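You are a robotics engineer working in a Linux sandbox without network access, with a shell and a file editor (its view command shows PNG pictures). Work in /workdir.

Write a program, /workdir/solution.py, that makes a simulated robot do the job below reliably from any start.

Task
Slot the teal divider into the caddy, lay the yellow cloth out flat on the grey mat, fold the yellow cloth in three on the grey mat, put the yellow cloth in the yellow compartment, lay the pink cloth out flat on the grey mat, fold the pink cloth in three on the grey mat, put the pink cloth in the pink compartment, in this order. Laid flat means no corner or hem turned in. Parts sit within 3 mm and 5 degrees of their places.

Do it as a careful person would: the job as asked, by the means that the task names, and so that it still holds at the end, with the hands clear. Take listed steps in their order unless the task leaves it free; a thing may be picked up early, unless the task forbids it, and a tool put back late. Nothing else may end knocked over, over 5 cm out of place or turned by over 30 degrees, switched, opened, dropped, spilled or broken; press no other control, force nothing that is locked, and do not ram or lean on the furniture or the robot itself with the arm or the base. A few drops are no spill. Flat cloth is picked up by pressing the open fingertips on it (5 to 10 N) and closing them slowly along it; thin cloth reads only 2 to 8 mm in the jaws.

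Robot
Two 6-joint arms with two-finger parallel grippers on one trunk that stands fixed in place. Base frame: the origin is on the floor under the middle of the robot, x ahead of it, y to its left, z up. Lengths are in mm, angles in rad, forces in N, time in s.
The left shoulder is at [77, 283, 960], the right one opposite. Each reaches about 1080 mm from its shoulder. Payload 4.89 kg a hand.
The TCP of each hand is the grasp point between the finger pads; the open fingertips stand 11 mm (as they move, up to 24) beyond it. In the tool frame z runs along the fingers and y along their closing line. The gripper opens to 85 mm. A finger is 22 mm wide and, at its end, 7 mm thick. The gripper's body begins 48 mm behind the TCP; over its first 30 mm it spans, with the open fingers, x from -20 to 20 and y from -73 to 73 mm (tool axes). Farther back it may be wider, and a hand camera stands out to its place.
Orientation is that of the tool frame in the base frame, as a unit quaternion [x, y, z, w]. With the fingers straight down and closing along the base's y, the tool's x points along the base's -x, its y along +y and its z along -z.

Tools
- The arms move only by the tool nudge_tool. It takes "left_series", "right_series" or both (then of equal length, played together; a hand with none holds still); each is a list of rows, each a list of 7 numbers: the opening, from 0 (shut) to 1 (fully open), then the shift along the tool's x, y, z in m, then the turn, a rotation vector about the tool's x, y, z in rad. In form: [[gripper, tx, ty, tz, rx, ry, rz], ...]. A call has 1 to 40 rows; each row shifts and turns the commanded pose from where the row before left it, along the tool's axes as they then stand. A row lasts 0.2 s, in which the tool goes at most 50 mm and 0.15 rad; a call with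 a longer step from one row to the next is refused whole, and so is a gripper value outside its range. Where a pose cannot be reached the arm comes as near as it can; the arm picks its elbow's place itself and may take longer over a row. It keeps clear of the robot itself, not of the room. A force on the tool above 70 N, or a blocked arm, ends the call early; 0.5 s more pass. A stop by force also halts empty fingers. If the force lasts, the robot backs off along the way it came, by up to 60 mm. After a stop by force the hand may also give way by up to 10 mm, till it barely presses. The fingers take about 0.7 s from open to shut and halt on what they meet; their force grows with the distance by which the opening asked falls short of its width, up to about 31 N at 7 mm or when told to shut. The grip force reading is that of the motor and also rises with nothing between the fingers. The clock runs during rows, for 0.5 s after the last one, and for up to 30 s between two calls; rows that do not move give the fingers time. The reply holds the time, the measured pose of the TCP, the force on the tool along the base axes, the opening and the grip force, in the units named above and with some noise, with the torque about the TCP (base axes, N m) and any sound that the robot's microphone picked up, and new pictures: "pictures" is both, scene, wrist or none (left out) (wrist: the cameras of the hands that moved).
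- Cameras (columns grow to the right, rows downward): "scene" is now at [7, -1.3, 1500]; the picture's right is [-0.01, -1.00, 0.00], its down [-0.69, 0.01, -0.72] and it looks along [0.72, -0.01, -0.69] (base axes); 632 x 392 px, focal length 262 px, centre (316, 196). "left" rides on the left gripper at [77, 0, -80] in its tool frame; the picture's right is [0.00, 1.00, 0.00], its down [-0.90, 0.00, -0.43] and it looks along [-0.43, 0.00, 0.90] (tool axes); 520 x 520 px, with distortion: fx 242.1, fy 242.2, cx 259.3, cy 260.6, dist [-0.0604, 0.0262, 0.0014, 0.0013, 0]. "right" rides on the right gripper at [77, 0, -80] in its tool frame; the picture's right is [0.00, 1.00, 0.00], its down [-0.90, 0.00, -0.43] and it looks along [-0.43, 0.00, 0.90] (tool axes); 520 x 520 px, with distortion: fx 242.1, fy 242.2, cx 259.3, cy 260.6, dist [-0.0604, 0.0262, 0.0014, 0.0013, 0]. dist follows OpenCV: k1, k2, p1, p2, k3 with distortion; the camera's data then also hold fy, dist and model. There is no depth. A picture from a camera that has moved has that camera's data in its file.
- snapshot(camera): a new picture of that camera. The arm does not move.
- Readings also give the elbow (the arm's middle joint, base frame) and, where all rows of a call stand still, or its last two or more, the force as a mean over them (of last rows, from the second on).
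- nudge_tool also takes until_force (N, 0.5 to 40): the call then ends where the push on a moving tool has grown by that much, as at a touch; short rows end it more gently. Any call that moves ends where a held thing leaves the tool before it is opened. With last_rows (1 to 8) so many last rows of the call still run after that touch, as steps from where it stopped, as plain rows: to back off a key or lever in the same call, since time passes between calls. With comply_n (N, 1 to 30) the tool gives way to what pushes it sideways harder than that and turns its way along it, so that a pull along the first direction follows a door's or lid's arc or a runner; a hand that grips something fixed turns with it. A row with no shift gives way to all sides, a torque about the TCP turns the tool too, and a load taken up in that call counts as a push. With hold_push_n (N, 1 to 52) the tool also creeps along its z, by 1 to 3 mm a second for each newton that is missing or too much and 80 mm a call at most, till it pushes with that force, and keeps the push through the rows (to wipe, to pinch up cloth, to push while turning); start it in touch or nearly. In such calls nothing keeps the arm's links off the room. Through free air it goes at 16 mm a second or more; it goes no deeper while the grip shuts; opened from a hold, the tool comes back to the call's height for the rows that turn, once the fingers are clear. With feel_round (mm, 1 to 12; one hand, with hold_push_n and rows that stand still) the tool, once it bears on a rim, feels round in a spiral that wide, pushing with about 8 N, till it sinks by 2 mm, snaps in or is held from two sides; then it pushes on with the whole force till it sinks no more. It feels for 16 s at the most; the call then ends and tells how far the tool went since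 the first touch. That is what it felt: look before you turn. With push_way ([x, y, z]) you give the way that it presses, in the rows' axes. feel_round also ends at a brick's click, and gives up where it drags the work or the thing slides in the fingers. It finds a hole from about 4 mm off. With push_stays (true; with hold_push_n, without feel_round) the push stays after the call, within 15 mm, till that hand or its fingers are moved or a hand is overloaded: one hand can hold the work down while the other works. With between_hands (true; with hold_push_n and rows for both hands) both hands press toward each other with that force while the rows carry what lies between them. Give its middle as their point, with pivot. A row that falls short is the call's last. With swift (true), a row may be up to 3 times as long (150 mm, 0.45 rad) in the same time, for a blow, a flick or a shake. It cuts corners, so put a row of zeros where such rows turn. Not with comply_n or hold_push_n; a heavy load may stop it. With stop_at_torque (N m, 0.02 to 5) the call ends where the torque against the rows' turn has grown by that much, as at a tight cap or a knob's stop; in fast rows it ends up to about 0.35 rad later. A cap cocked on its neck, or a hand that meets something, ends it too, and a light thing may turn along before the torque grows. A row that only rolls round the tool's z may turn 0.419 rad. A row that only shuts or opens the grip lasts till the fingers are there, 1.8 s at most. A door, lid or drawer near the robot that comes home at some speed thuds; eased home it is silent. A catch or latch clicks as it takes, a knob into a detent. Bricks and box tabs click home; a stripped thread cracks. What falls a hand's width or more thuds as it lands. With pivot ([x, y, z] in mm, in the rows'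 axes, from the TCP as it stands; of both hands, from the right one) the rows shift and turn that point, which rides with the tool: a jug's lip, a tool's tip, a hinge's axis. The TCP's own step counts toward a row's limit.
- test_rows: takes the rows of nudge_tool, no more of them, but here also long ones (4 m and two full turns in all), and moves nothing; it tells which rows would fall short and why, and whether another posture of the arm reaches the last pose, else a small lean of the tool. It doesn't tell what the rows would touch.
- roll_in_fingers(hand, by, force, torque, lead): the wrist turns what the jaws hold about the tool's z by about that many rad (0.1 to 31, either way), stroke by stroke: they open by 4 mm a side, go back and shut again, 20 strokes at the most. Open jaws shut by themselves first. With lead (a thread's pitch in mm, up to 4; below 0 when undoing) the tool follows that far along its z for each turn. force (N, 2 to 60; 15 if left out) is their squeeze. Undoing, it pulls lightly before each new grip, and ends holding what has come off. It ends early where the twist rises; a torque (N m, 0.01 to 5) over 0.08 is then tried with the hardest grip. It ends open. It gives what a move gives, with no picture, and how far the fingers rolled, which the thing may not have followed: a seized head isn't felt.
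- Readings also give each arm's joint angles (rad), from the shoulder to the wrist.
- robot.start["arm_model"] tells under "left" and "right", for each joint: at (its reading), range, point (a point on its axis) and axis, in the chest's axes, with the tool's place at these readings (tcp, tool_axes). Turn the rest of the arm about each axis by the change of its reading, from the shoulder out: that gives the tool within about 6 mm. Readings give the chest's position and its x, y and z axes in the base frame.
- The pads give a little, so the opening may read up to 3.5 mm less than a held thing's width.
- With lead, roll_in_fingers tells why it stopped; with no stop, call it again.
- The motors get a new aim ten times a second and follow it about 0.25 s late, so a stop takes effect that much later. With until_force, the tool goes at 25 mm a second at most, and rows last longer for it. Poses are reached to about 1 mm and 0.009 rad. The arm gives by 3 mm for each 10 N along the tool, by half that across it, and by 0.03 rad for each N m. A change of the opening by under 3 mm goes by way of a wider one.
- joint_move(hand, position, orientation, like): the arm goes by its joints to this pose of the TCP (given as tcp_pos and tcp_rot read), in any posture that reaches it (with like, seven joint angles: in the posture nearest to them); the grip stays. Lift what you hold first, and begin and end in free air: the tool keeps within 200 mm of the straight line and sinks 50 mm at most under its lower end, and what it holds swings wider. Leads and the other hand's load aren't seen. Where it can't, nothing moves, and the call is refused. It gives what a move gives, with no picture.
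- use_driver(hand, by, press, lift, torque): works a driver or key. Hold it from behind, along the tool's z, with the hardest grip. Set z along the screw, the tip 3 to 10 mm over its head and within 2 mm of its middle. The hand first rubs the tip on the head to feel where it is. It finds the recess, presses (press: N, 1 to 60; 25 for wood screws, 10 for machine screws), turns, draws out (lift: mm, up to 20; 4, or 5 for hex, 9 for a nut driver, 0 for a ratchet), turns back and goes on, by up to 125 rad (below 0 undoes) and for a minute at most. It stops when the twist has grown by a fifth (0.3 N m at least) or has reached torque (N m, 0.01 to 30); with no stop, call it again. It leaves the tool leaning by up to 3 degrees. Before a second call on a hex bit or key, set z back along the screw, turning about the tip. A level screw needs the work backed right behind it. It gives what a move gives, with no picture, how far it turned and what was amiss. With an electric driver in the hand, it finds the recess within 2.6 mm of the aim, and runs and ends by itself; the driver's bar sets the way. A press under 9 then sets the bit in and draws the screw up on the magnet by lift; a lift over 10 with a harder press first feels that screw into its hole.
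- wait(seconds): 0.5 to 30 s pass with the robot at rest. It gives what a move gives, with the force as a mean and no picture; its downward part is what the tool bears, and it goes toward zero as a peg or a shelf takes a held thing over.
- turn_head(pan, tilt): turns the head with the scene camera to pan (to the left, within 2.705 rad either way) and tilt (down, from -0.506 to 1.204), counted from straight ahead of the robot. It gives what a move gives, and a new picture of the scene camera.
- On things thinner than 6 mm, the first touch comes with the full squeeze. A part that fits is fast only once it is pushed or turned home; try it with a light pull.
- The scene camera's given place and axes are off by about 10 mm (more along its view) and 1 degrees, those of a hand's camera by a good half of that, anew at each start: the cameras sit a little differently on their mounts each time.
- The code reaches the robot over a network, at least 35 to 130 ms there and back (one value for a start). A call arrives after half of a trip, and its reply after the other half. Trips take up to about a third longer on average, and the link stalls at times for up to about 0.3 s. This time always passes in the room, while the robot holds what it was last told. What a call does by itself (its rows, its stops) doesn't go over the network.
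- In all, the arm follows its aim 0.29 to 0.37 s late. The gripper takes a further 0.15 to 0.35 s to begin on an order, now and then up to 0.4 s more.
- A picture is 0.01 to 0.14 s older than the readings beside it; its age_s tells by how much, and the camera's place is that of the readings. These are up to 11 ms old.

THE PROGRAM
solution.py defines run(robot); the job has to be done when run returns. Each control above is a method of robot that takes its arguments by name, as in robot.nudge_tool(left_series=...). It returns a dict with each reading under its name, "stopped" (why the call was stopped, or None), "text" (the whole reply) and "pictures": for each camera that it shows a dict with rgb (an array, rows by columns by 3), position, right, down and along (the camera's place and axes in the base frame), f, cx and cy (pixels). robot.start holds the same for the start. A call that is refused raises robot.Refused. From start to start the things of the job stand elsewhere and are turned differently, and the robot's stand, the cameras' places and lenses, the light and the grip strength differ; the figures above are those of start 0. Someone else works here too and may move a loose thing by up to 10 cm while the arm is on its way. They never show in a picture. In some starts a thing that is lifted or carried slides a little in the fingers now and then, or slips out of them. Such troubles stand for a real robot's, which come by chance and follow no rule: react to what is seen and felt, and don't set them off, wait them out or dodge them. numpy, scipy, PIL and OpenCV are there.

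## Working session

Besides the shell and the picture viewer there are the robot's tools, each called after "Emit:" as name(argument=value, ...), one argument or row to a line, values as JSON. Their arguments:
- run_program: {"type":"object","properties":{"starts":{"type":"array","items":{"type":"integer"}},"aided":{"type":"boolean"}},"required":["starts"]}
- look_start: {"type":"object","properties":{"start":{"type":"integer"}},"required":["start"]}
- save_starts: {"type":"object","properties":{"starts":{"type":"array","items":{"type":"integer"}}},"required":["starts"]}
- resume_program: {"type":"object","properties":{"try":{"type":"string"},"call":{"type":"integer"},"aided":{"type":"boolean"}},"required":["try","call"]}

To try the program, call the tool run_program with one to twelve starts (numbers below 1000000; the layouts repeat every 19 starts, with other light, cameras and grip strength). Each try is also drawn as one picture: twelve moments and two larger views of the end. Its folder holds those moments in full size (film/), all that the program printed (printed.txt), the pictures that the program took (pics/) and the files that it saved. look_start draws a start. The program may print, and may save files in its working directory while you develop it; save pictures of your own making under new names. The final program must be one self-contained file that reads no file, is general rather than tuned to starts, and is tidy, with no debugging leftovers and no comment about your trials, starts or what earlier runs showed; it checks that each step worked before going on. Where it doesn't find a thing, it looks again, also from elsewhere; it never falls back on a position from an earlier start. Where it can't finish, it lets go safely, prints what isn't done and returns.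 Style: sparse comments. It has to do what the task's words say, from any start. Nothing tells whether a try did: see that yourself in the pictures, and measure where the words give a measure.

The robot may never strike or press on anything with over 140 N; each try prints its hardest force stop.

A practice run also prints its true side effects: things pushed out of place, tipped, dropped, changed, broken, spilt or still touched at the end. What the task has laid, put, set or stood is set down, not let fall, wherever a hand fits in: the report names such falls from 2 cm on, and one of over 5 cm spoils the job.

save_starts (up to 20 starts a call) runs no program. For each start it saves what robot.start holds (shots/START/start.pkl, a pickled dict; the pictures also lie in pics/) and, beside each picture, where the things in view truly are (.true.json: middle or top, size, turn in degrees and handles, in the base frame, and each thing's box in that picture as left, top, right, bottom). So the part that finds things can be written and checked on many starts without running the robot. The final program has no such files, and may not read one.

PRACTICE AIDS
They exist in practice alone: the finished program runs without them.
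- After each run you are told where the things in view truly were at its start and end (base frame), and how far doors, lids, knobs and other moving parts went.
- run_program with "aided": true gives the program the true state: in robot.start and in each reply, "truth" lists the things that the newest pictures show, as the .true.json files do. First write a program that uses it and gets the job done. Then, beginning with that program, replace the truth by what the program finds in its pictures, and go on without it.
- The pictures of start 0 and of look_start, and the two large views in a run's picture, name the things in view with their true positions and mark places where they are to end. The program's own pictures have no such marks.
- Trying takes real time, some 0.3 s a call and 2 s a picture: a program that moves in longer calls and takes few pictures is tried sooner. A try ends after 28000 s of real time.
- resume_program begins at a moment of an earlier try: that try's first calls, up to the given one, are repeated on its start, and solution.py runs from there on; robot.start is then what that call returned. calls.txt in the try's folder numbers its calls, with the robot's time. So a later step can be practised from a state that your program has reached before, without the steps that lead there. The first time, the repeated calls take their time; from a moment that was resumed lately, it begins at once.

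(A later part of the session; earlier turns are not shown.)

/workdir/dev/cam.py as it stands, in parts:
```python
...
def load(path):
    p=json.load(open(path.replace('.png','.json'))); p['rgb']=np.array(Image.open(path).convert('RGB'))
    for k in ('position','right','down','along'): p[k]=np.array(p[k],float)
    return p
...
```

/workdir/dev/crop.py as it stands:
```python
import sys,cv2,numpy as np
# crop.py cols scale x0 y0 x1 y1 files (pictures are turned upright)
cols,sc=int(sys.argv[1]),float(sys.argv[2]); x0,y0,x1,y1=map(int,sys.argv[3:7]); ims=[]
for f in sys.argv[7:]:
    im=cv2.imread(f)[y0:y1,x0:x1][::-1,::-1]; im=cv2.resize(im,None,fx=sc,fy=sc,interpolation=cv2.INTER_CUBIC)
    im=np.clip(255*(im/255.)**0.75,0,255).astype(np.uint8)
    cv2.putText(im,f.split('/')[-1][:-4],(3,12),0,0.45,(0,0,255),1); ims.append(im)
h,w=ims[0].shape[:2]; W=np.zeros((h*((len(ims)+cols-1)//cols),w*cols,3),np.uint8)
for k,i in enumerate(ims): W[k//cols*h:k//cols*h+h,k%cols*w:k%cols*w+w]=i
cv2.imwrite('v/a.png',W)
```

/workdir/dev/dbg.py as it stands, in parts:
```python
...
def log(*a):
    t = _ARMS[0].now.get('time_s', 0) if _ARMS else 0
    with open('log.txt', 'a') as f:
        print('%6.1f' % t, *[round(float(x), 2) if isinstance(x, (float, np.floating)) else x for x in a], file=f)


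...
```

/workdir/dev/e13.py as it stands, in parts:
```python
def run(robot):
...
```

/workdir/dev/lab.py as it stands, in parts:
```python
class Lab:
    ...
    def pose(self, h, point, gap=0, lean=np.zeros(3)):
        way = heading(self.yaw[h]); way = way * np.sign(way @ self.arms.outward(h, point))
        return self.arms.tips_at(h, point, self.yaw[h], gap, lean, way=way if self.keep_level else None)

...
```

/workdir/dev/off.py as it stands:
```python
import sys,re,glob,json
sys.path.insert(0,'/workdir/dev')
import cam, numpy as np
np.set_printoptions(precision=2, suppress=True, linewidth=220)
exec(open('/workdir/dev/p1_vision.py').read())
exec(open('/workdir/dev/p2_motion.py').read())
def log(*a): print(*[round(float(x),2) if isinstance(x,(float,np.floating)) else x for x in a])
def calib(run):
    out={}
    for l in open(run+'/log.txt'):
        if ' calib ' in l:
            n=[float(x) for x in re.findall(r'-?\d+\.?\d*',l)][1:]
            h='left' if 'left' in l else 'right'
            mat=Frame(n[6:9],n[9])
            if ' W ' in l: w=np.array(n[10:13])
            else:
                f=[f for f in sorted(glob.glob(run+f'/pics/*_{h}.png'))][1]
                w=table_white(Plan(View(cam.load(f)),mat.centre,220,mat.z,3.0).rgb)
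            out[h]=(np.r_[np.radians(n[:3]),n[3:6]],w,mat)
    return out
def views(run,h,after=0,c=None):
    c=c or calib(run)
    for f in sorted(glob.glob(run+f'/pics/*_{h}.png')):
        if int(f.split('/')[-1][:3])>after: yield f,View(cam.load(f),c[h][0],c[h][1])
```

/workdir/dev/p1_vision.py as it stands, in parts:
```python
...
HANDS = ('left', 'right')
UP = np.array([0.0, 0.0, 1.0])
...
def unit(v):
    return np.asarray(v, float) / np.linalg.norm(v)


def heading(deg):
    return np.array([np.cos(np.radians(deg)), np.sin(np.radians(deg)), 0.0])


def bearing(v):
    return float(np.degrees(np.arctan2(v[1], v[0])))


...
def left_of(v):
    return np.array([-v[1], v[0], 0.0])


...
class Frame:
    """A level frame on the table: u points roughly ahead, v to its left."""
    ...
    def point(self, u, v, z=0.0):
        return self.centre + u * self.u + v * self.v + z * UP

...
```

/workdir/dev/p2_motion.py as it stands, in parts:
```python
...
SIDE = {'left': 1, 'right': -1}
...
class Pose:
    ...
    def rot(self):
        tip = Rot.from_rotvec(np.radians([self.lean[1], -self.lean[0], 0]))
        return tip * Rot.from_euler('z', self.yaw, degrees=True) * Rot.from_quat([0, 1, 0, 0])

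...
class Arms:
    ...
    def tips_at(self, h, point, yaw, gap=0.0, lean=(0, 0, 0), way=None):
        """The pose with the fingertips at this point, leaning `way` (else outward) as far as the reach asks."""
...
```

```bash
cd /workdir; cat > dev/lg.sh <<'EOF'
#!/bin/bash
# lg.sh RUN [grep -v pattern]
for d in $(ls -d runs/$1_start* | sort -t t -k3 -n); do echo "== $d"; sed 's/np.float64//g; s/array//g; s/; the commanded.*//; s/stopped: stopped in/stop/; s/  */ /g; s/[][(),'"'"']//g' $d/log.txt | grep -Ev "${2:-@@@}" | cut -c1-${3:-150}; done
EOF
chmod +x dev/lg.sh; dev/lg.sh 018 "carry True|as was asked|span|down"
cat > /tmp/b.py <<'EOF'
import glob,json,sys,numpy as np,subprocess
def surveys(run):
    return [f for f in sorted(glob.glob(run+'/pics/*_right.png'))[1:] if json.load(open(f[:-3]+'json'))['position'][2]>985]
r=sys.argv[1]; fs=[]
S=sorted(glob.glob(f'runs/{r}_start*'),key=lambda s:int(s.split('start')[1]))
for k in map(int,sys.argv[2:]):
    for d in S:
        s=surveys(d); fs.append(s[min(k,len(s)-1)])
subprocess.run(['python3','dev/crop.py','4','1.15','85','60','435','330']+fs)
EOF
python3 /tmp/b.py 018 0 1
```

```text
== runs/018_start1
 0.0 VARIANT diag 32 35 0 R1 0 25 0 across 30 4 28 0 40 12 9 0
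 0.0 TRUTH 30 396 -129 417 -150 236 13 214 z 20 2 2 15 top 46.0 sides 183. 161. 182. 165.
 11.2 pinched left 3.4 1.5 right 3.3 2.1
 31.3 TRUTH 101 75 -103 96 -112 -75 87 -94 z 6 0 0 1 top 35.0 sides 170. 205. 171. 200.
 36.3 stop row 1 left hand: the arm was blocked hand on the other arm
 42.6 pinched left 7.8 1.3 right 9.8 0.4
 50.6 pinched right 2.7 1.3
 54.2 stop row 6 left hand: the force on the tool passed its limit at 78 N the readings are from after the stop hand on the other arm
 69.2 TRUTH 144 25 -49 75 -111 -58 86 -94 z 19 0 0 0 top 32.0 sides 134. 200. 147. 200.
 81.2 pinched left 2.0 2.6 right 3.0 0.0
 89.0 pinched right 5.1 0.0
 96.8 pinched right 2.8 1.7
 110.3 TRUTH 143 25 61 96 -34 -80 73 -102 z 20 5 11 5 top 40.0 sides 146. 109. 200. 109.
 114.7 stop row 1 left hand: the arm was blocked hand on the other arm
 117.1 stop row 9 left hand: the arm was blocked hand on the other arm
 123.4 pinched left 2.1 6.3 right 1.9 1.9
 129.8 stop row 7 left hand: the arm was blocked hand on the other arm
 134.4 TRUTH 129 44 57 93 -33 -79 70 -110 z 7 12 12 12 top 38.0 sides 165. 87. 194. 108.
 145.2 pinched left 1.7 6.7 right 0.6 1.4
 154.1 carry False 2.3  15. -26. 0. 1.4 -0. 1. 0.
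 158.2 lower True
 170.8 TRUTH 103 -413 -12 -251 -115 -337 4 -449 z 8 4 16 20 top 37.0 sides 106. 199. 135. 163.
== runs/018_start4
 0.0 VARIANT diag 32 35 0 R1 0 32 0 across 30 4 28 50 38 -4 9 7
 0.0 TRUTH 37 242 23 424 -137 419 -127 237 z 15 20 2 2 top 46.0 sides 165. 183. 161. 182.
 11.0 pinched left 3.2 1.8 right 3.5 1.9
 21.7 stop row 2 left hand: the arm was blocked hand on the other arm
 30.9 TRUTH 97 75 -86 123 -103 -106 62 -106 z 3 1 2 4 top 34.0 sides 184. 189. 230. 165.
 42.6 pinched left 1.1 1.7 right 1.6 2.5
 61.6 TRUTH 105 -102 108 129 -129 107 -130 -89 z 11 9 1 0 top 20.0 sides 236. 231. 238. 196.
 73.0 pinched left 1.3 1.6 right 1.5 8.8
 85.0 TRUTH 108 129 -38 115 -57 -104 104 -101 z 9 3 1 11 top 26.0 sides 230. 147. 220. 161.
 96.5 pinched left 1.5 1.9 right 1.2 1.9
 109.5 TRUTH 15 117 -42 115 -68 -101 18 -110 z 6 9 0 5 top 31.0 sides 227. 57. 218. 87.
 120.0 pinched left 2.7 2.2 right 2.4 2.1
 127.0 carry False 1.9 -0. -0. 0. 2.1 -0. 0. 0.
 133.0 lower True
 147.1 TRUTH 110 -422 50 -233 -119 -263 -120 -425 z 13 7 7 14 top 37.0 sides 230. 198. 172. 162.
== runs/018_start5
 0.0 VARIANT diag 32 35 0 R1 0 25 25 diag 32 16 0 0 60 10 13 0
 0.0 TRUTH 44 226 21 408 -139 393 -119 212 z 15 20 2 2 top 46.0 sides 164. 184. 162. 182.
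 11.2 pinched left 3.2 1.4 right 3.9 1.7
 21.6 stop row 3 left hand: the arm was blocked hand on the other arm
 30.8 TRUTH 130 32 -100 96 -100 -115 60 -105 z 15 3 5 10 top 29.0 sides 154. 239. 211. 160.
 42.2 pinched left 1.4 2.0 right 1.5 1.2
 62.1 TRUTH 117 -119 105 131 -137 105 -115 -98 z 4 12 1 2 top 26.0 sides 233. 250. 244. 204.
 73.2 pinched left 1.3 2.1 right 1.9 1.5
 86.1 TRUTH 117 -119 106 131 -28 115 -20 -113 z 4 12 9 9 top 30.0 sides 137. 250. 135. 228.
 97.1 stop row 1 left hand: the held thing left the tool
 97.1 pinched left 1.4 0.0 right 1.3 2.1
 105.4 stop row 1 left hand: the held thing left the tool
 105.4 pinched left 1.3 0.0
 113.4 pinched left 1.2 0.1
== runs/018_start6
 0.0 VARIANT across 32 20 24 R3 45 25 0 diag 32 16 0 50 40 12 9 0
 0.0 TRUTH 103 411 -53 450 -93 272 66 232 z 20 2 2 15 top 46.0 sides 183. 162. 182. 164.
 11.3 pinched left 3.4 1.7 right 4.2 2.2
 34.7 TRUTH 135 -133 131 118 -122 113 -115 -147 z 0 1 1 2 top 11.0 sides 250. 251. 253. 260.
 45.6 pinched left 1.3 2.2 right 1.4 1.3
 65.1 TRUTH 122 -124 124 134 -122 122 -121 -129 z 0 1 2 1 top 13.0 sides 243. 258. 246. 251.
 76.3 stop row 1 right hand: the held thing left the tool
 76.3 pinched left 1.4 2.0 right 1.2 0.2
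 84.0 pinched right 1.3 1.3
 86.9 stop row 12 right hand: the held thing left the tool
 95.8 TRUTH 121 -123 122 135 -53 126 -68 -118 z 0 1 8 4 top 22.0 sides 189. 258. 175. 244.
 106.2 stop row 1 left hand: the held thing left the tool
 106.2 pinched left 1.2 0.2 right 1.3 2.1
 113.9 pinched left 1.2 1.6
 117.6 stop row 15 left hand: the held thing left the tool
 124.8 TRUTH 35 125 -51 127 -68 -118 21 -130 z 0 7 3 0 top 34.0 sides 255. 86. 246. 90.
 136.6 pinched left 1.5 2.9 right 1.6 2.6
 143.1 carry False 2.9 -1. 0. 0. 2.6 -1. -0. 0.
 144.0 carry False 2.9 -0. -1. 0. 2.6 -1. -0. 0.
 146.4 lower False
 157.2 TRUTH 146 -334 -71 -201 -86 -240 73 -395 z 14 22 16 3 top 38.0 sides  96. 255. 42. 222.
== runs/018_start8
 0.0 VARIANT across 32 20 24 R3 45 20 0 along 32 6 12 50 38 -4 9 7
 0.0 TRUTH 129 408 -27 444 -64 265 96 228 z 20 2 2 15 top 46.0 sides 183. 161. 183. 165.
 11.5 pinched left 3.2 2.5 right 3.6 1.9
 37.4 TRUTH 137 115 -101 129 -119 -132 119 -120 z 8 1 4 7 top 14.0 sides 236. 239. 262. 238.
 48.6 pinched left 1.2 2.2 right 1.2 1.5
 67.9 TRUTH 118 -112 122 137 -129 123 -90 -114 z 0 8 1 0 top 22.0 sides 208. 249. 251. 240.
 79.0 pinched left 1.5 2.1 right 1.7 2.5
 93.2 TRUTH 108 -115 120 137 -7 125 9 -121 z 0 7 0 4 top 31.0 sides  99. 252. 128. 247.
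 103.9 stop row 1 left hand: the held thing left the tool
 103.9 pinched left 1.3 0.0 right 1.3 2.2
 111.9 pinched left 1.4 1.9
 125.1 TRUTH 9 -123 5 126 -105 108 -39 -111 z 7 6 0 6 top 33.0 sides  49. 249. 112. 229.
 135.7 pinched left 2.7 1.6 right 2.6 2.6
 142.9 carry False 1.6 0. 0. 0. 2.6 -0. -0. 0.
 149.1 lower True
 162.1 TRUTH 137 -360 -80 -250 -120 -446 109 -445 z 12 4 39 13 top 39.0 sides  89. 243. 203. 230.
== runs/018_start11
 0.0 VARIANT across 32 20 24 R3 45 25 25 None 60 10 13 0
 0.0 TRUTH 42 200 38 383 -123 386 -122 204 z 15 20 2 2 top 46.0 sides 165. 183. 162. 182.
 11.2 pinched left 3.2 1.6 right 3.6 2.9
 36.9 TRUTH 124 -120 126 120 -122 110 -114 -149 z 0 0 4 1 top 17.0 sides 240. 240. 248. 259.
 48.7 pinched left 1.1 2.3 right 1.5 1.6
 69.9 TRUTH 106 -115 121 131 -133 121 -120 -132 z 0 1 5 0 top 13.0 sides 227. 246. 254. 253.
 81.6 pinched left 1.3 2.0 right 1.3 2.1
 95.5 TRUTH 97 -120 116 124 -40 116 -31 -132 z 0 1 9 1 top 28.0 sides 129. 245. 156. 248.
 106.8 pinched left 1.6 3.5 right 1.9 2.0
 120.3 TRUTH 50 -131 20 123 -46 118 -24 -138 z 8 13 0 2 top 28.0 sides  75. 256. 67. 257.
 131.9 pinched left 0.2 3.2 right 2.5 3.5
 139.3 carry False 3.2 0. 0. 0. 3.1 -0. 0. 0.
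 141.3 carry False 3.2  1. -2. 0. 3.1 -0. -0. 0.
 143.2 lower False
 154.0 TRUTH 131 -328 -58 -222 -102 -277 76 -365 z 19 27 3 30 top 53.0 sides  67. 217. 74. 200.
== runs/018_start14
 0.0 VARIANT diag 32 35 0 R1 0 20 0 across 30 4 28 50 60 10 13 0
 0.0 TRUTH 10 193 7 376 -154 380 -154 198 z 15 20 2 2 top 46.0 sides 165. 183. 162. 182.
 11.2 pinched left 3.4 1.8 right 3.3 1.6
 34.1 TRUTH 129 100 -92 124 -108 -128 62 -123 z 0 1 4 12 top 27.0 sides 233. 222. 253. 170.
 46.2 pinched left 1.2 2.1 right 1.1 1.6
 65.8 TRUTH 121 -121 123 128 -131 119 -107 -104 z 0 0 2 2 top 19.0 sides 229. 249. 254. 224.
 77.0 pinched left 1.4 2.0 right 1.4 2.2
 88.9 TRUTH 121 -121 123 128 -40 121 -21 -130 z 0 0 8 13 top 34.0 sides 143. 249. 163. 252.
 100.3 pinched left 1.1 1.9 right 1.5 1.9
 113.3 TRUTH 39 -127 8 123 -43 121 -26 -131 z 14 2 2 9 top 26.0 sides  65. 252. 51. 253.
 125.9 pinched left 1.7 3.8 right 2.3 3.2
 131.1 carry False 3.8 -0. -0. 0. 3.2 0. 0. 0.
 139.1 lower False
 152.3 TRUTH 117 -404 128 -380 -75 -377 -82 -437 z 17 11 31 8 top 54.0 sides 202. 27. 204. 65.
== runs/018_start16
 0.0 VARIANT across 32 20 24 R3 45 32 0 None 38 -4 9 7
 0.0 TRUTH 107 234 73 414 -86 390 -55 211 z 15 20 2 2 top 46.0 sides 164. 183. 162. 182.
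 11.4 pinched left 3.1 2.3 right 3.5 2.0
 35.2 TRUTH 133 -111 127 120 -121 111 -115 -146 z 9 0 3 5 top 12.0 sides 250. 231. 248. 257.
 46.3 pinched left 1.2 2.0 right 1.3 0.2
 54.1 pinched right 1.4 1.9
 73.3 TRUTH 110 -107 119 136 -98 93 -134 -97 z 0 0 0 0 top 16.0 sides 244. 243. 221. 193.
 84.8 pinched left 1.3 1.7 right 1.3 2.1
 99.2 TRUTH 117 138 -1 127 -45 -103 107 -108 z 0 4 7 -1 top 20.0 sides 246. 119. 234. 152.
 110.4 pinched left 1.7 1.8 right 2.0 2.7
 124.5 TRUTH 37 133 -19 150 -58 -98 5 -119 z 3 0 0 4 top 41.0 sides 254. 59. 251. 67.
 135.0 pinched left 3.9 2.0 right 2.6 2.3
 142.2 carry False 2.0  0. -0. 0. 2.0  0. -0. 0.
 148.3 lower True
 160.9 TRUTH 113 -328 -120 -315 -91 -424 110 -432 z 4 4 13 5 top 38.0 sides 104. 233. 113. 201.
```

View /workdir/v/a.png

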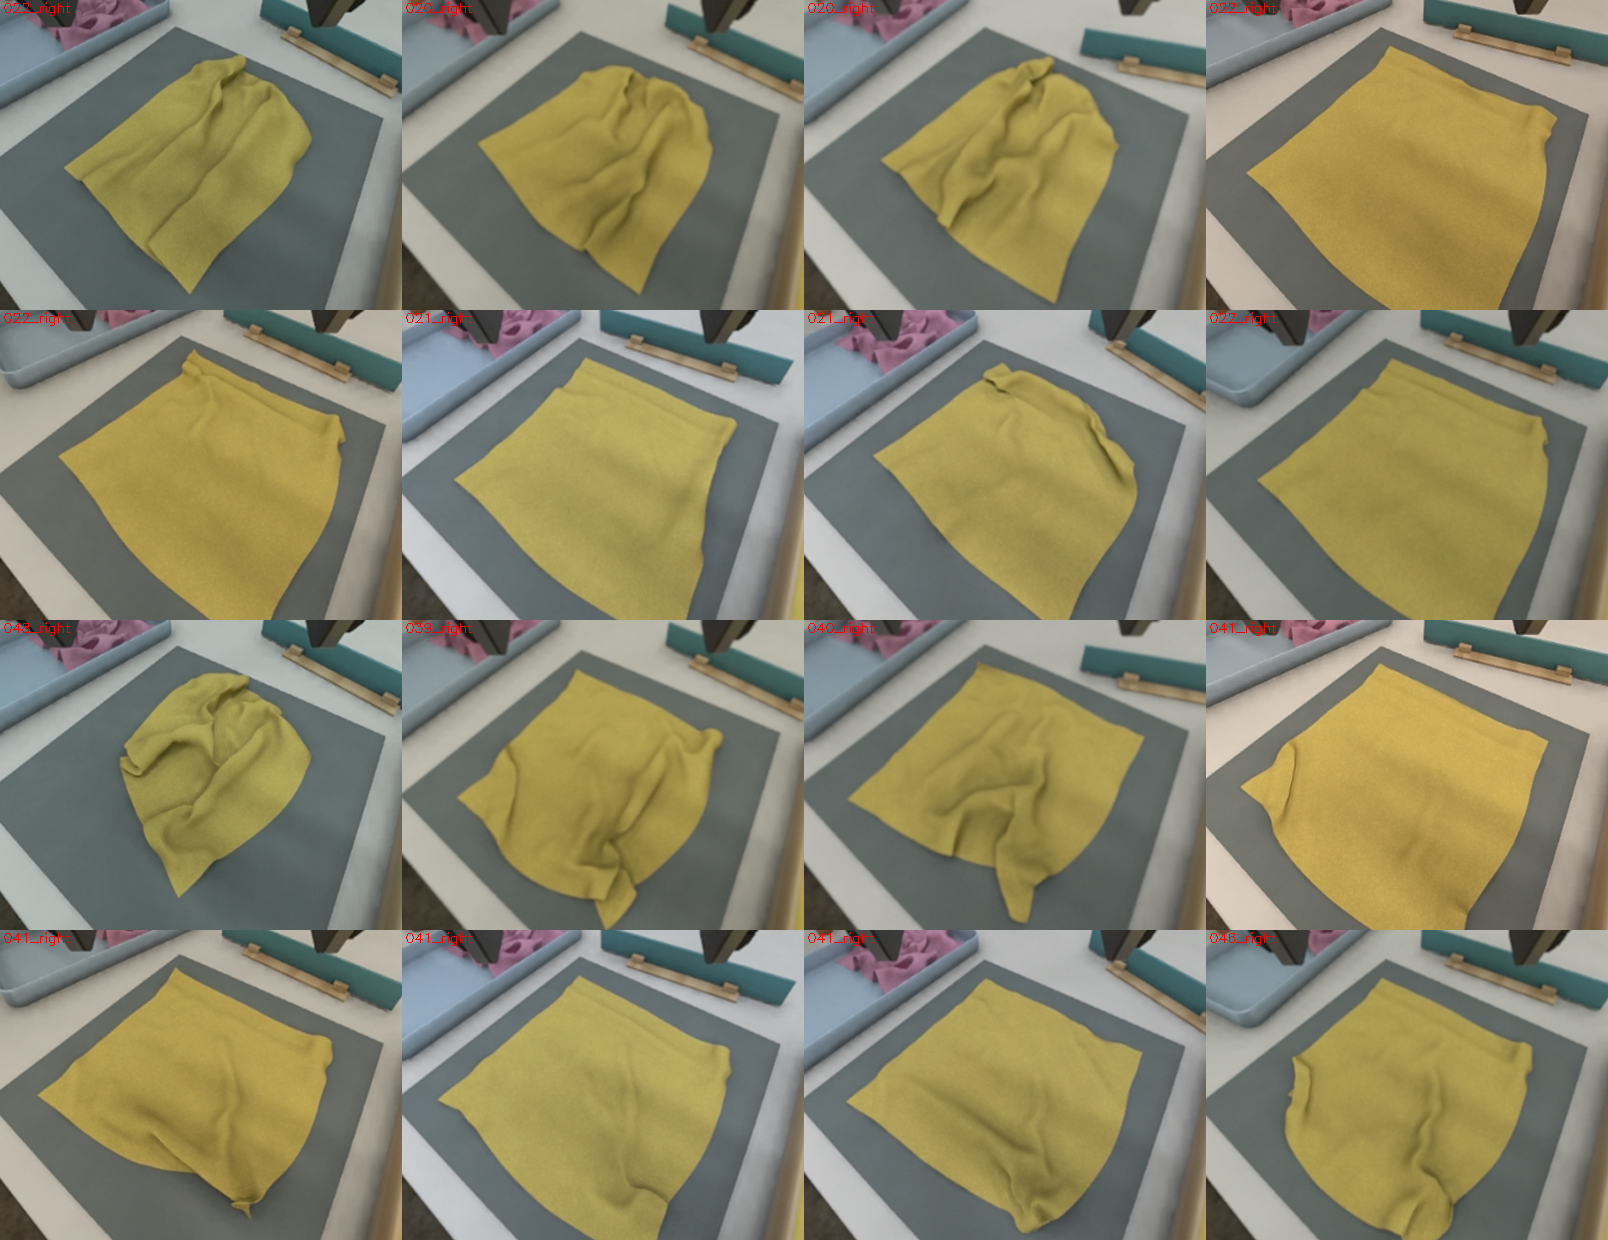

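```bash
cd /workdir && python3 /tmp/b.py 018 2 3 4 && python3 -c "
import cv2; im=cv2.imread('v/a.png'); cv2.imwrite('v/a.png',cv2.resize(im,None,fx=0.85,fy=0.85,interpolation=cv2.INTER_AREA))"
```

```text
(no output)
```

View /workdir/v/a.png

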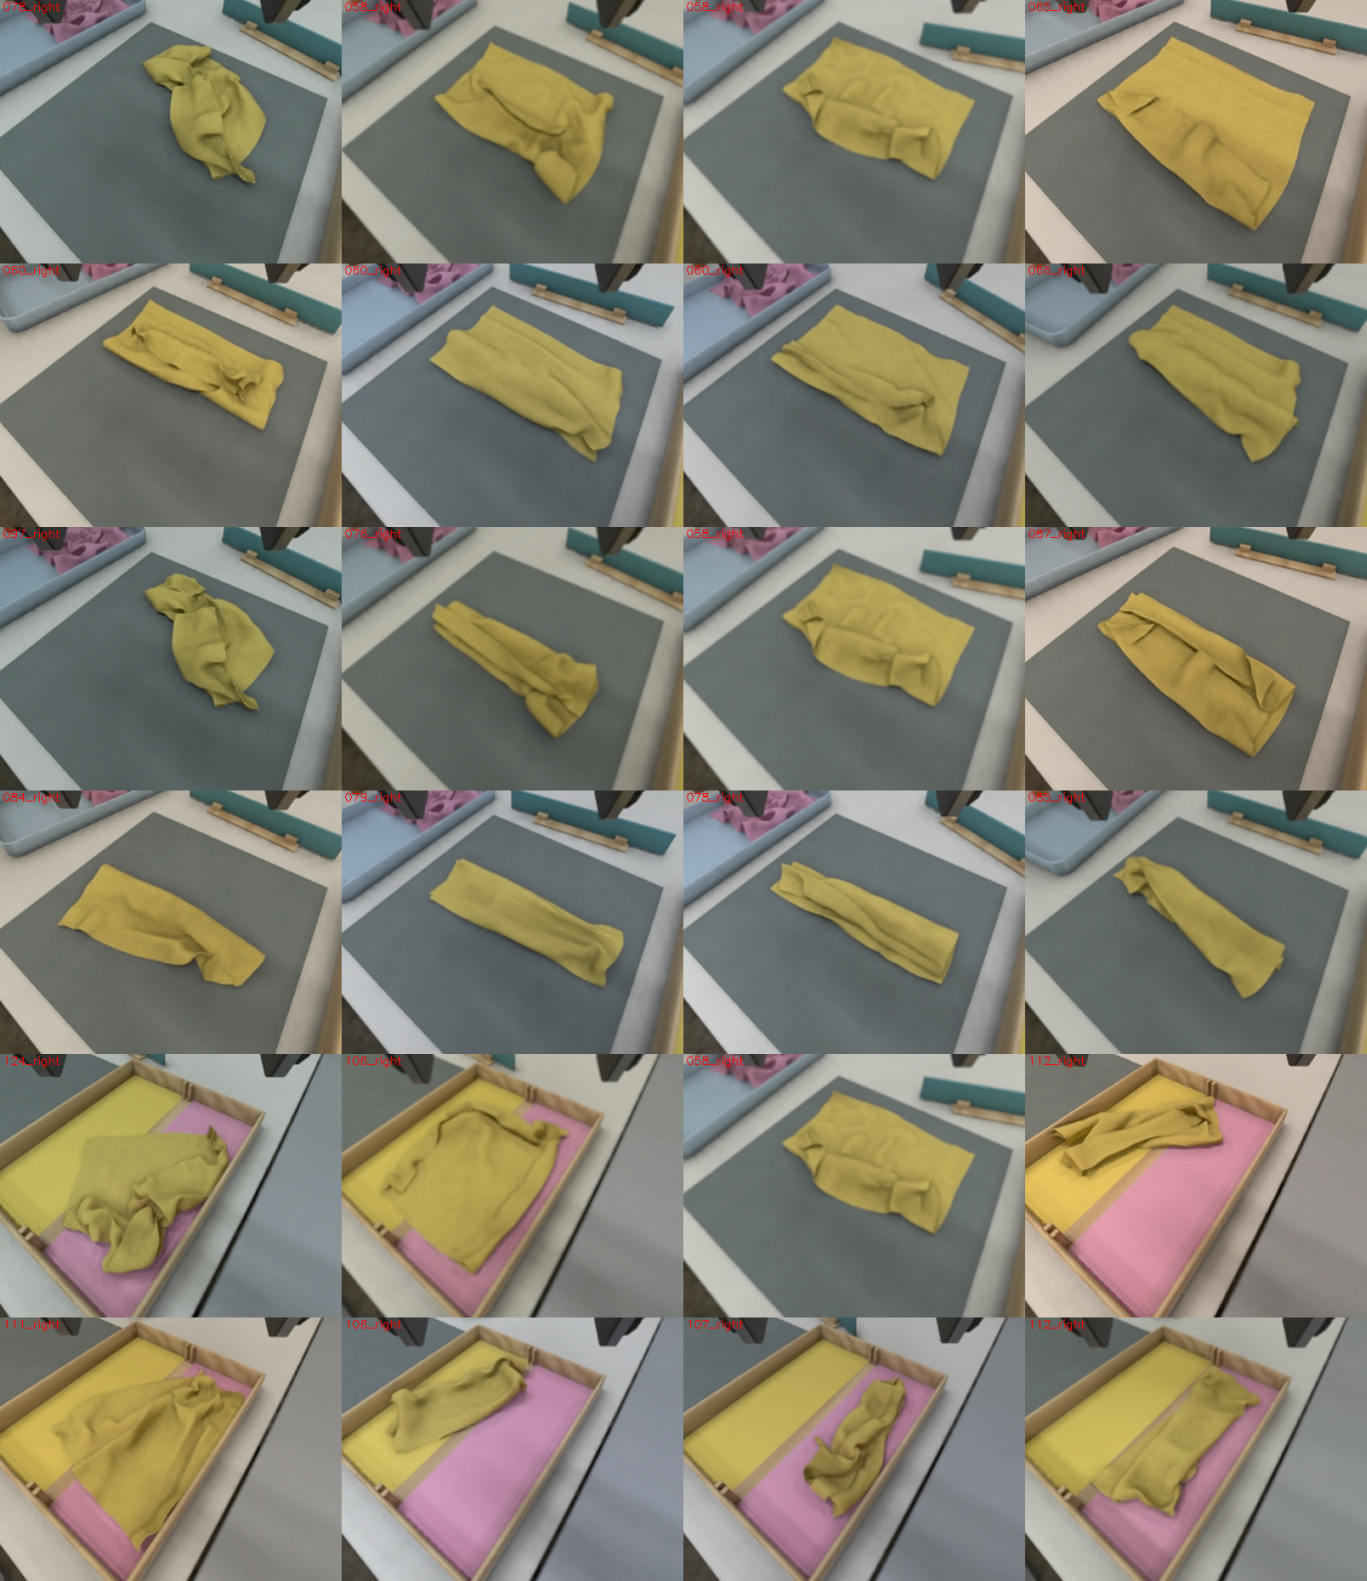

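```bash
cd /workdir && python3 - <<'EOF'
import pickle,numpy as np
np.set_printoptions(precision=2,suppress=True,linewidth=200)
st=pickle.load(open('shots/0/start.pkl','rb'))
for h in ('left','right'):
    m=st['arm_model'][h]
    for k,v in m.items(): print(h,k,np.array(v).tolist())
EOF
python3 -c "import mujoco" ; sed -n 68,80p runs/018_start6/calls.txt; ls runs/018_start6/film
```

```text
left at [-0.12235, 0.27559, 0.0, 1.44566, 1.72124, 1.5708, -0.12252]
left range [[-2.96706, 2.96706], [-1.65806, 1.95477], [0.0, 0.0], [0.03491, 2.86234], [-1.15192, 4.76475], [-2.96706, 2.96706], [-3.05433, 3.05433]]
left point [[60.0, 420.0, 0.0], [76.8, 283.0, 0.0], [76.8, 283.0, 0.0], [175.7, 427.2, 409.0], [560.3, 474.4, 350.2], [575.8, 348.4, 350.2], [675.1, 360.6, 250.2]]
left axis [[0.0, 0.0, -1.0], [-0.122, 0.9925, 0.0], [0.0, 0.0, 0.0], [-0.122, 0.9925, 0.0], [0.122, -0.9925, 0.0], [0.9925, 0.122, 0.0001], [-0.0001, 0.0001, 1.0]]
left slides [False, False, False, False, False, False, False]
left tcp [675.1, 360.6, 108.2]
left tool_axes [[-1.0, 0.0002, -0.0001], [0.0002, 1.0, -0.0001], [0.0001, -0.0001, -1.0]]
right at [0.15115, 0.01169, 0.0, 1.82247, 1.83469, 1.57062, 0.15149]
right range [[-2.96706, 2.96706], [-1.65806, 1.95477], [0.0, 0.0], [0.03491, 2.86234], [-1.15192, 4.76475], [-2.96706, 2.96706], [-3.05433, 3.05433]]
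right point [[60.0, -420.0, 0.0], [39.2, -283.6, 0.0], [39.2, -283.6, 0.0], [63.9, -412.3, 425.0], [438.0, -355.3, 322.9], [418.9, -229.8, 322.9], [517.8, -214.7, 222.9]]
right axis [[0.0, 0.0, 1.0], [-0.1506, 0.9886, 0.0], [0.0, 0.0, 0.0], [-0.1506, 0.9886, 0.0], [0.1506, -0.9886, 0.0], [-0.9886, -0.1506, -0.0003], [0.0003, 0.0003, -1.0]]
right slides [False, False, False, False, False, False, False]
right tcp [517.8, -214.6, 80.8]
right tool_axes [[-1.0, 0.0003, -0.0003], [0.0003, 1.0, 0.0003], [0.0003, 0.0003, -1.0]]
68 124.9 s snapshot
69 127.2 s nudge_tool
70 128.5 s nudge_tool
71 131.8 s nudge_tool
72 134.9 s nudge_tool
73 136.6 s nudge_tool
74 136.6 s snapshot
75 136.7 s snapshot
76 138.4 s nudge_tool
77 138.5 s snapshot
78 140.3 s nudge_tool
79 141.8 s nudge_tool
80 143.1 s nudge_tool
00_0s.png
01_10s.png
02_23s.png
03_42s.png
04_54s.png
05_69s.png
06_80s.png
07_95s.png
08_110s.png
09_132s.png
10_144s.png
11_157s.png
```

View /workdir/runs/018_start11/film.png

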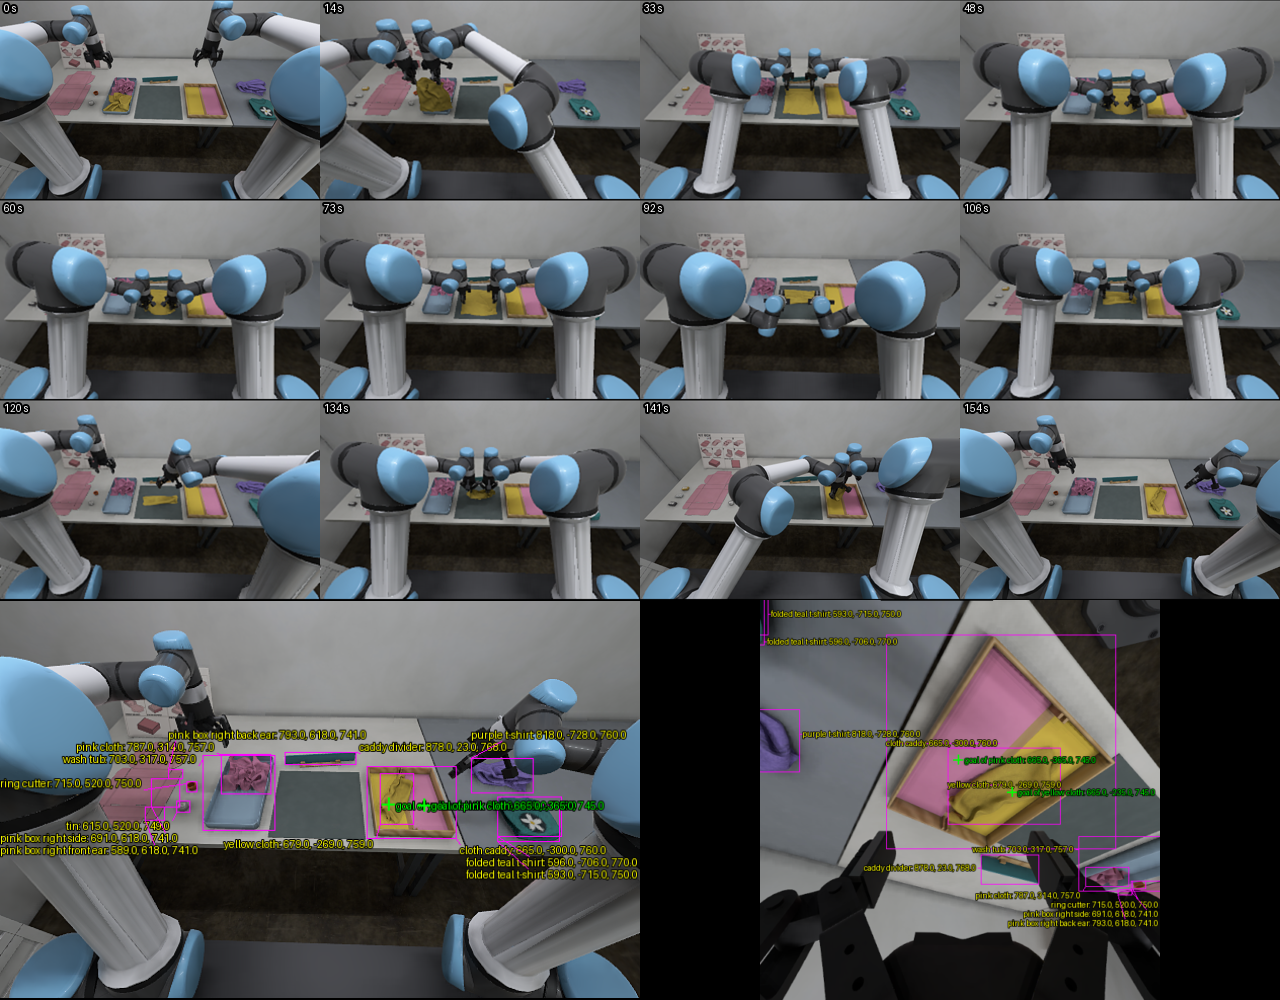

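```bash
cd /workdir && cat > dev/caps.py <<'EOF'
exec(open('/workdir/dev/off.py').read())
import pickle
class R0: pass
r=R0(); r.start=pickle.load(open('/workdir/shots/0/start.pkl','rb')); arms=Arms(r)
def links(h,pose):
    z=pose.rot.apply(UP); S=arms.shoulder[h]; W=pose.pos-242*z; w=W-S
    ahead=heading(bearing(w)+SIDE[h]*np.degrees(np.arcsin(134/np.hypot(*w[:2])))); inw=-SIDE[h]*left_of(ahead)
    a5=unit(np.cross(z,left_of(ahead))); p5=W-100*a5; p4=p5-127*inw
    d=np.array([(p4-S)@ahead,(p4-S)[2]]); L=min(np.linalg.norm(d),816.9)
    ang=np.arctan2(d[1],d[0])+np.arccos((425**2+L*L-392**2)/(2*425*L))
    e=S+425*(np.cos(ang)*ahead+np.sin(ang)*UP); y=pose.rot.apply([0,1,0]); hw=12+pose.gap*0.35
    return {'upper':(S+138*inw,e+138*inw,50),'elbow':(e+150*inw,e-10*inw,58),'fore':(e+7*inw,p4,39),'w1':(p4-15*inw,p5,42),'w2':(p5-30*a5,W,42),
        'w3':(W-30*z,pose.pos-100*z,42),'grip':(pose.pos-65*z-(hw+15)*y,pose.pos-65*z+(hw+15)*y,24),'cam':(pose.pos+pose.rot.apply([40,0,-100]),pose.pos+pose.rot.apply([77,0,-95]),24),'fing':(pose.pos-50*z,pose.tip-10*z,16)}
T=np.linspace(0,1,14)[:,None]
def clear(pl,pr):
    A,B=links('left',pl),links('right',pr); best=(1e9,)
    for n,(a,b,ra) in A.items():
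        P=a+(b-a)*T
        for m,(c,d,rb) in B.items():
            t=np.clip((P-c)@(d-c)/((d-c)@(d-c)),0,1)[:,None]
            best=min(best,(round(float(np.linalg.norm(P-c-t*(d-c),axis=1).min()-ra-rb)),n,m))
    return best
if __name__=='__main__':
    s=r.start
    print(links('left',arms.aim['left'])['fore'],s['left_elbow'])
    # the carry of run 018
    for mat in ((660,-25),(660,25),(610,-75),(710,-75)):
        for t in (0,.25,.5,.75,1):
            f=Frame((mat[0],mat[1]-390*t,742),90*t)
            P={h:arms.tips_at(h,f.point(0,SIDE[h]*75,90),f.yaw) for h in HANDS}
            print(mat,t,clear(P['left'],P['right']),P['left'].lean.round())
    for span in (100,120,140):
      for yaw in (45,90,0):
        print(span,yaw,clear(*[arms.tips_at(h,np.array([660,0+SIDE[h]*span/2,745.]),-SIDE[h]*yaw) for h in HANDS]))
EOF
python3 dev/caps.py
```

```text
(array([ 175.9 ,  427.32, 1368.86]), array([ 560.63,  474.33, 1310.3 ]), 39) [173.1, 426.4, 1368.4]
(660, -25) 0 (48, 'grip', 'grip') [0. 0. 0.]
(660, -25) 0.25 (48, 'grip', 'grip') [0. 0. 0.]
(660, -25) 0.5 (24, 'w2', 'w1') [0. 0. 0.]
(660, -25) 0.75 (-37, 'w2', 'w2') [0. 0. 0.]
(660, -25) 1 (5, 'w2', 'w2') [ 11. -17.   0.]
(660, 25) 0 (48, 'grip', 'grip') [0. 0. 0.]
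(660, 25) 0.25 (48, 'grip', 'grip') [0. 0. 0.]
(660, 25) 0.5 (32, 'w2', 'w1') [0. 0. 0.]
(660, 25) 0.75 (-28, 'w2', 'w2') [0. 0. 0.]
(660, 25) 1 (-32, 'w2', 'w2') [ 6. -8.  0.]
(610, -75) 0 (48, 'grip', 'grip') [0. 0. 0.]
(610, -75) 0.25 (48, 'grip', 'grip') [0. 0. 0.]
(610, -75) 0.5 (15, 'w2', 'w2') [0. 0. 0.]
(610, -75) 0.75 (-48, 'w2', 'w2') [0. 0. 0.]
(610, -75) 1 (14, 'w3', 'w2') [ 11. -21.   0.]
(710, -75) 0 (48, 'grip', 'grip') [0. 0. 0.]
(710, -75) 0.25 (48, 'grip', 'grip') [0. 0. 0.]
(710, -75) 0.5 (16, 'w2', 'w2') [0. 0. 0.]
(710, -75) 0.75 (8, 'w3', 'w2') [  7. -10.   0.]
(710, -75) 1 (74, 'w3', 'w2') [ 21. -32.   0.]
100 45 (14, 'grip', 'grip')
100 90 (16, 'w2', 'w2')
100 0 (-2, 'grip', 'grip')
120 45 (34, 'grip', 'grip')
120 90 (36, 'w2', 'w2')
120 0 (18, 'grip', 'grip')
140 45 (54, 'grip', 'grip')
140 90 (56, 'w2', 'w2')
140 0 (38, 'grip', 'grip')
```

```bash
cd /workdir && cat > /tmp/c.py <<'EOF'
exec(open('/workdir/dev/caps.py').read().split("if __name__")[0])
mats=[(610,-75),(660,-75),(660,75),(710,-75),(710,75),(760,-125),(760,25)]
for span in (145,165):
  for ll,rl,al in ((25,0,0),(35,0,0),(45,0,0),(20,20,0),(30,20,0),(30,30,0),(0,35,0),(20,0,15),(30,0,15),(20,20,15)):
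    row=[]
    for mat in mats:
      for dy in (-260,-390):
        worst=1e9
        for t in np.linspace(0,1,9):
            f=Frame((mat[0]+5*t,mat[1]+dy*t,742),90*t); k=min(1,2*t)
            L=arms.tips_at('left',f.point(0,span/2,90 if t<1 else 10),f.yaw,0,k*(-ll*f.u-al*f.v),way=-f.u if t>0.4 else None)
            Rr=arms.tips_at('right',f.point(0,-span/2,90 if t<1 else 10),f.yaw,0,k*rl*f.u)
            worst=min(worst,clear(L,Rr)[0])
        row.append('%4d/%2d'%(worst,np.linalg.norm(L.lean)))
    print(span,ll,rl,al,' '.join(row))
EOF
python3 /tmp/c.py
```

```text
145 25 0 0   20/25    6/27   21/25   27/37   43/25   24/25   22/25   43/85   43/25   25/25   43/37   43/85   37/25   43/31
145 35 0 0   43/35   40/35   43/35   43/37   43/35   43/35   43/35   43/95   43/35   43/35   43/37   43/95   43/35   43/35
145 45 0 0   43/45   43/45   43/45   43/45   43/45   43/45   43/45   43/105   43/45   43/45   43/45   43/105   43/45   43/45
145 20 20 0   43/20   43/26   43/20   43/38   43/20   43/20   43/20   43/80   43/20   43/20   43/38   43/80   43/20   43/32
145 30 20 0   43/30   43/30   43/30   43/38   43/30   43/30   43/30   43/90   43/30   43/30   43/38   43/90   43/30   43/32
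145 30 30 0   43/30   43/30   43/30   43/38   43/30   43/30   43/30   43/90   43/30   43/30   43/38   43/90   43/30   43/32
145 0 35 0   31/ 0   43/26   43/ 4   43/38   43/ 0   37/ 0   43/12   43/60   43/ 0   43/ 8   43/38   43/60   43/ 0   43/32
145 20 0 15   31/25   20/25   31/25   36/30   43/25   34/25   32/25   37/42   43/25   34/25   39/28   43/81   43/25   29/25
145 30 0 15   43/33   43/33   43/33   43/33   43/33   43/33   43/33   43/42   43/33   43/33   43/33   43/91   43/33   43/33
145 20 20 15   43/25   43/25   43/25   43/30   43/25   43/25   43/25   43/42   43/25   43/25   43/28   43/81   43/25   43/25
165 25 0 0   25/25    5/25   26/25   32/35   50/25   29/25   26/25   61/85   49/25   29/25   60/35   63/85   41/25   39/29
165 35 0 0   63/35   45/35   63/35   47/35   63/35   63/35   63/35   63/95   63/35   63/35   60/35   63/95   63/35   62/35
165 45 0 0   63/45   63/45   63/45   63/45   63/45   63/45   63/45   63/105   63/45   63/45   63/45   63/105   63/45   63/45
165 20 20 0   63/20   63/26   63/20   63/34   63/20   63/20   63/20   63/80   63/20   63/20   63/34   63/80   63/20   63/28
165 30 20 0   63/30   63/30   63/30   63/34   63/30   63/30   63/30   63/90   63/30   63/30   63/34   63/90   63/30   63/30
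165 30 30 0   63/30   63/30   63/30   63/34   63/30   63/30   63/30   63/90   63/30   63/30   63/34   63/90   63/30   63/30
165 0 35 0   37/ 0   63/26   47/ 2   63/34   63/ 0   42/ 0   63/10   63/60   63/ 0   63/ 6   63/34   63/60   57/ 0   63/28
165 20 0 15   45/25   37/25   45/25   46/28   63/25   47/25   46/25   50/39   62/25   48/25   47/26   63/81   56/25   44/25
165 30 0 15   63/33   61/33   63/33   62/33   63/33   63/33   63/33   63/39   63/33   63/33   63/33   63/91   63/33   63/33
165 20 20 15   63/25   63/25   63/25   63/28   63/25   63/25   63/25   63/39   63/25   63/25   63/26   63/81   63/25   63/25
```

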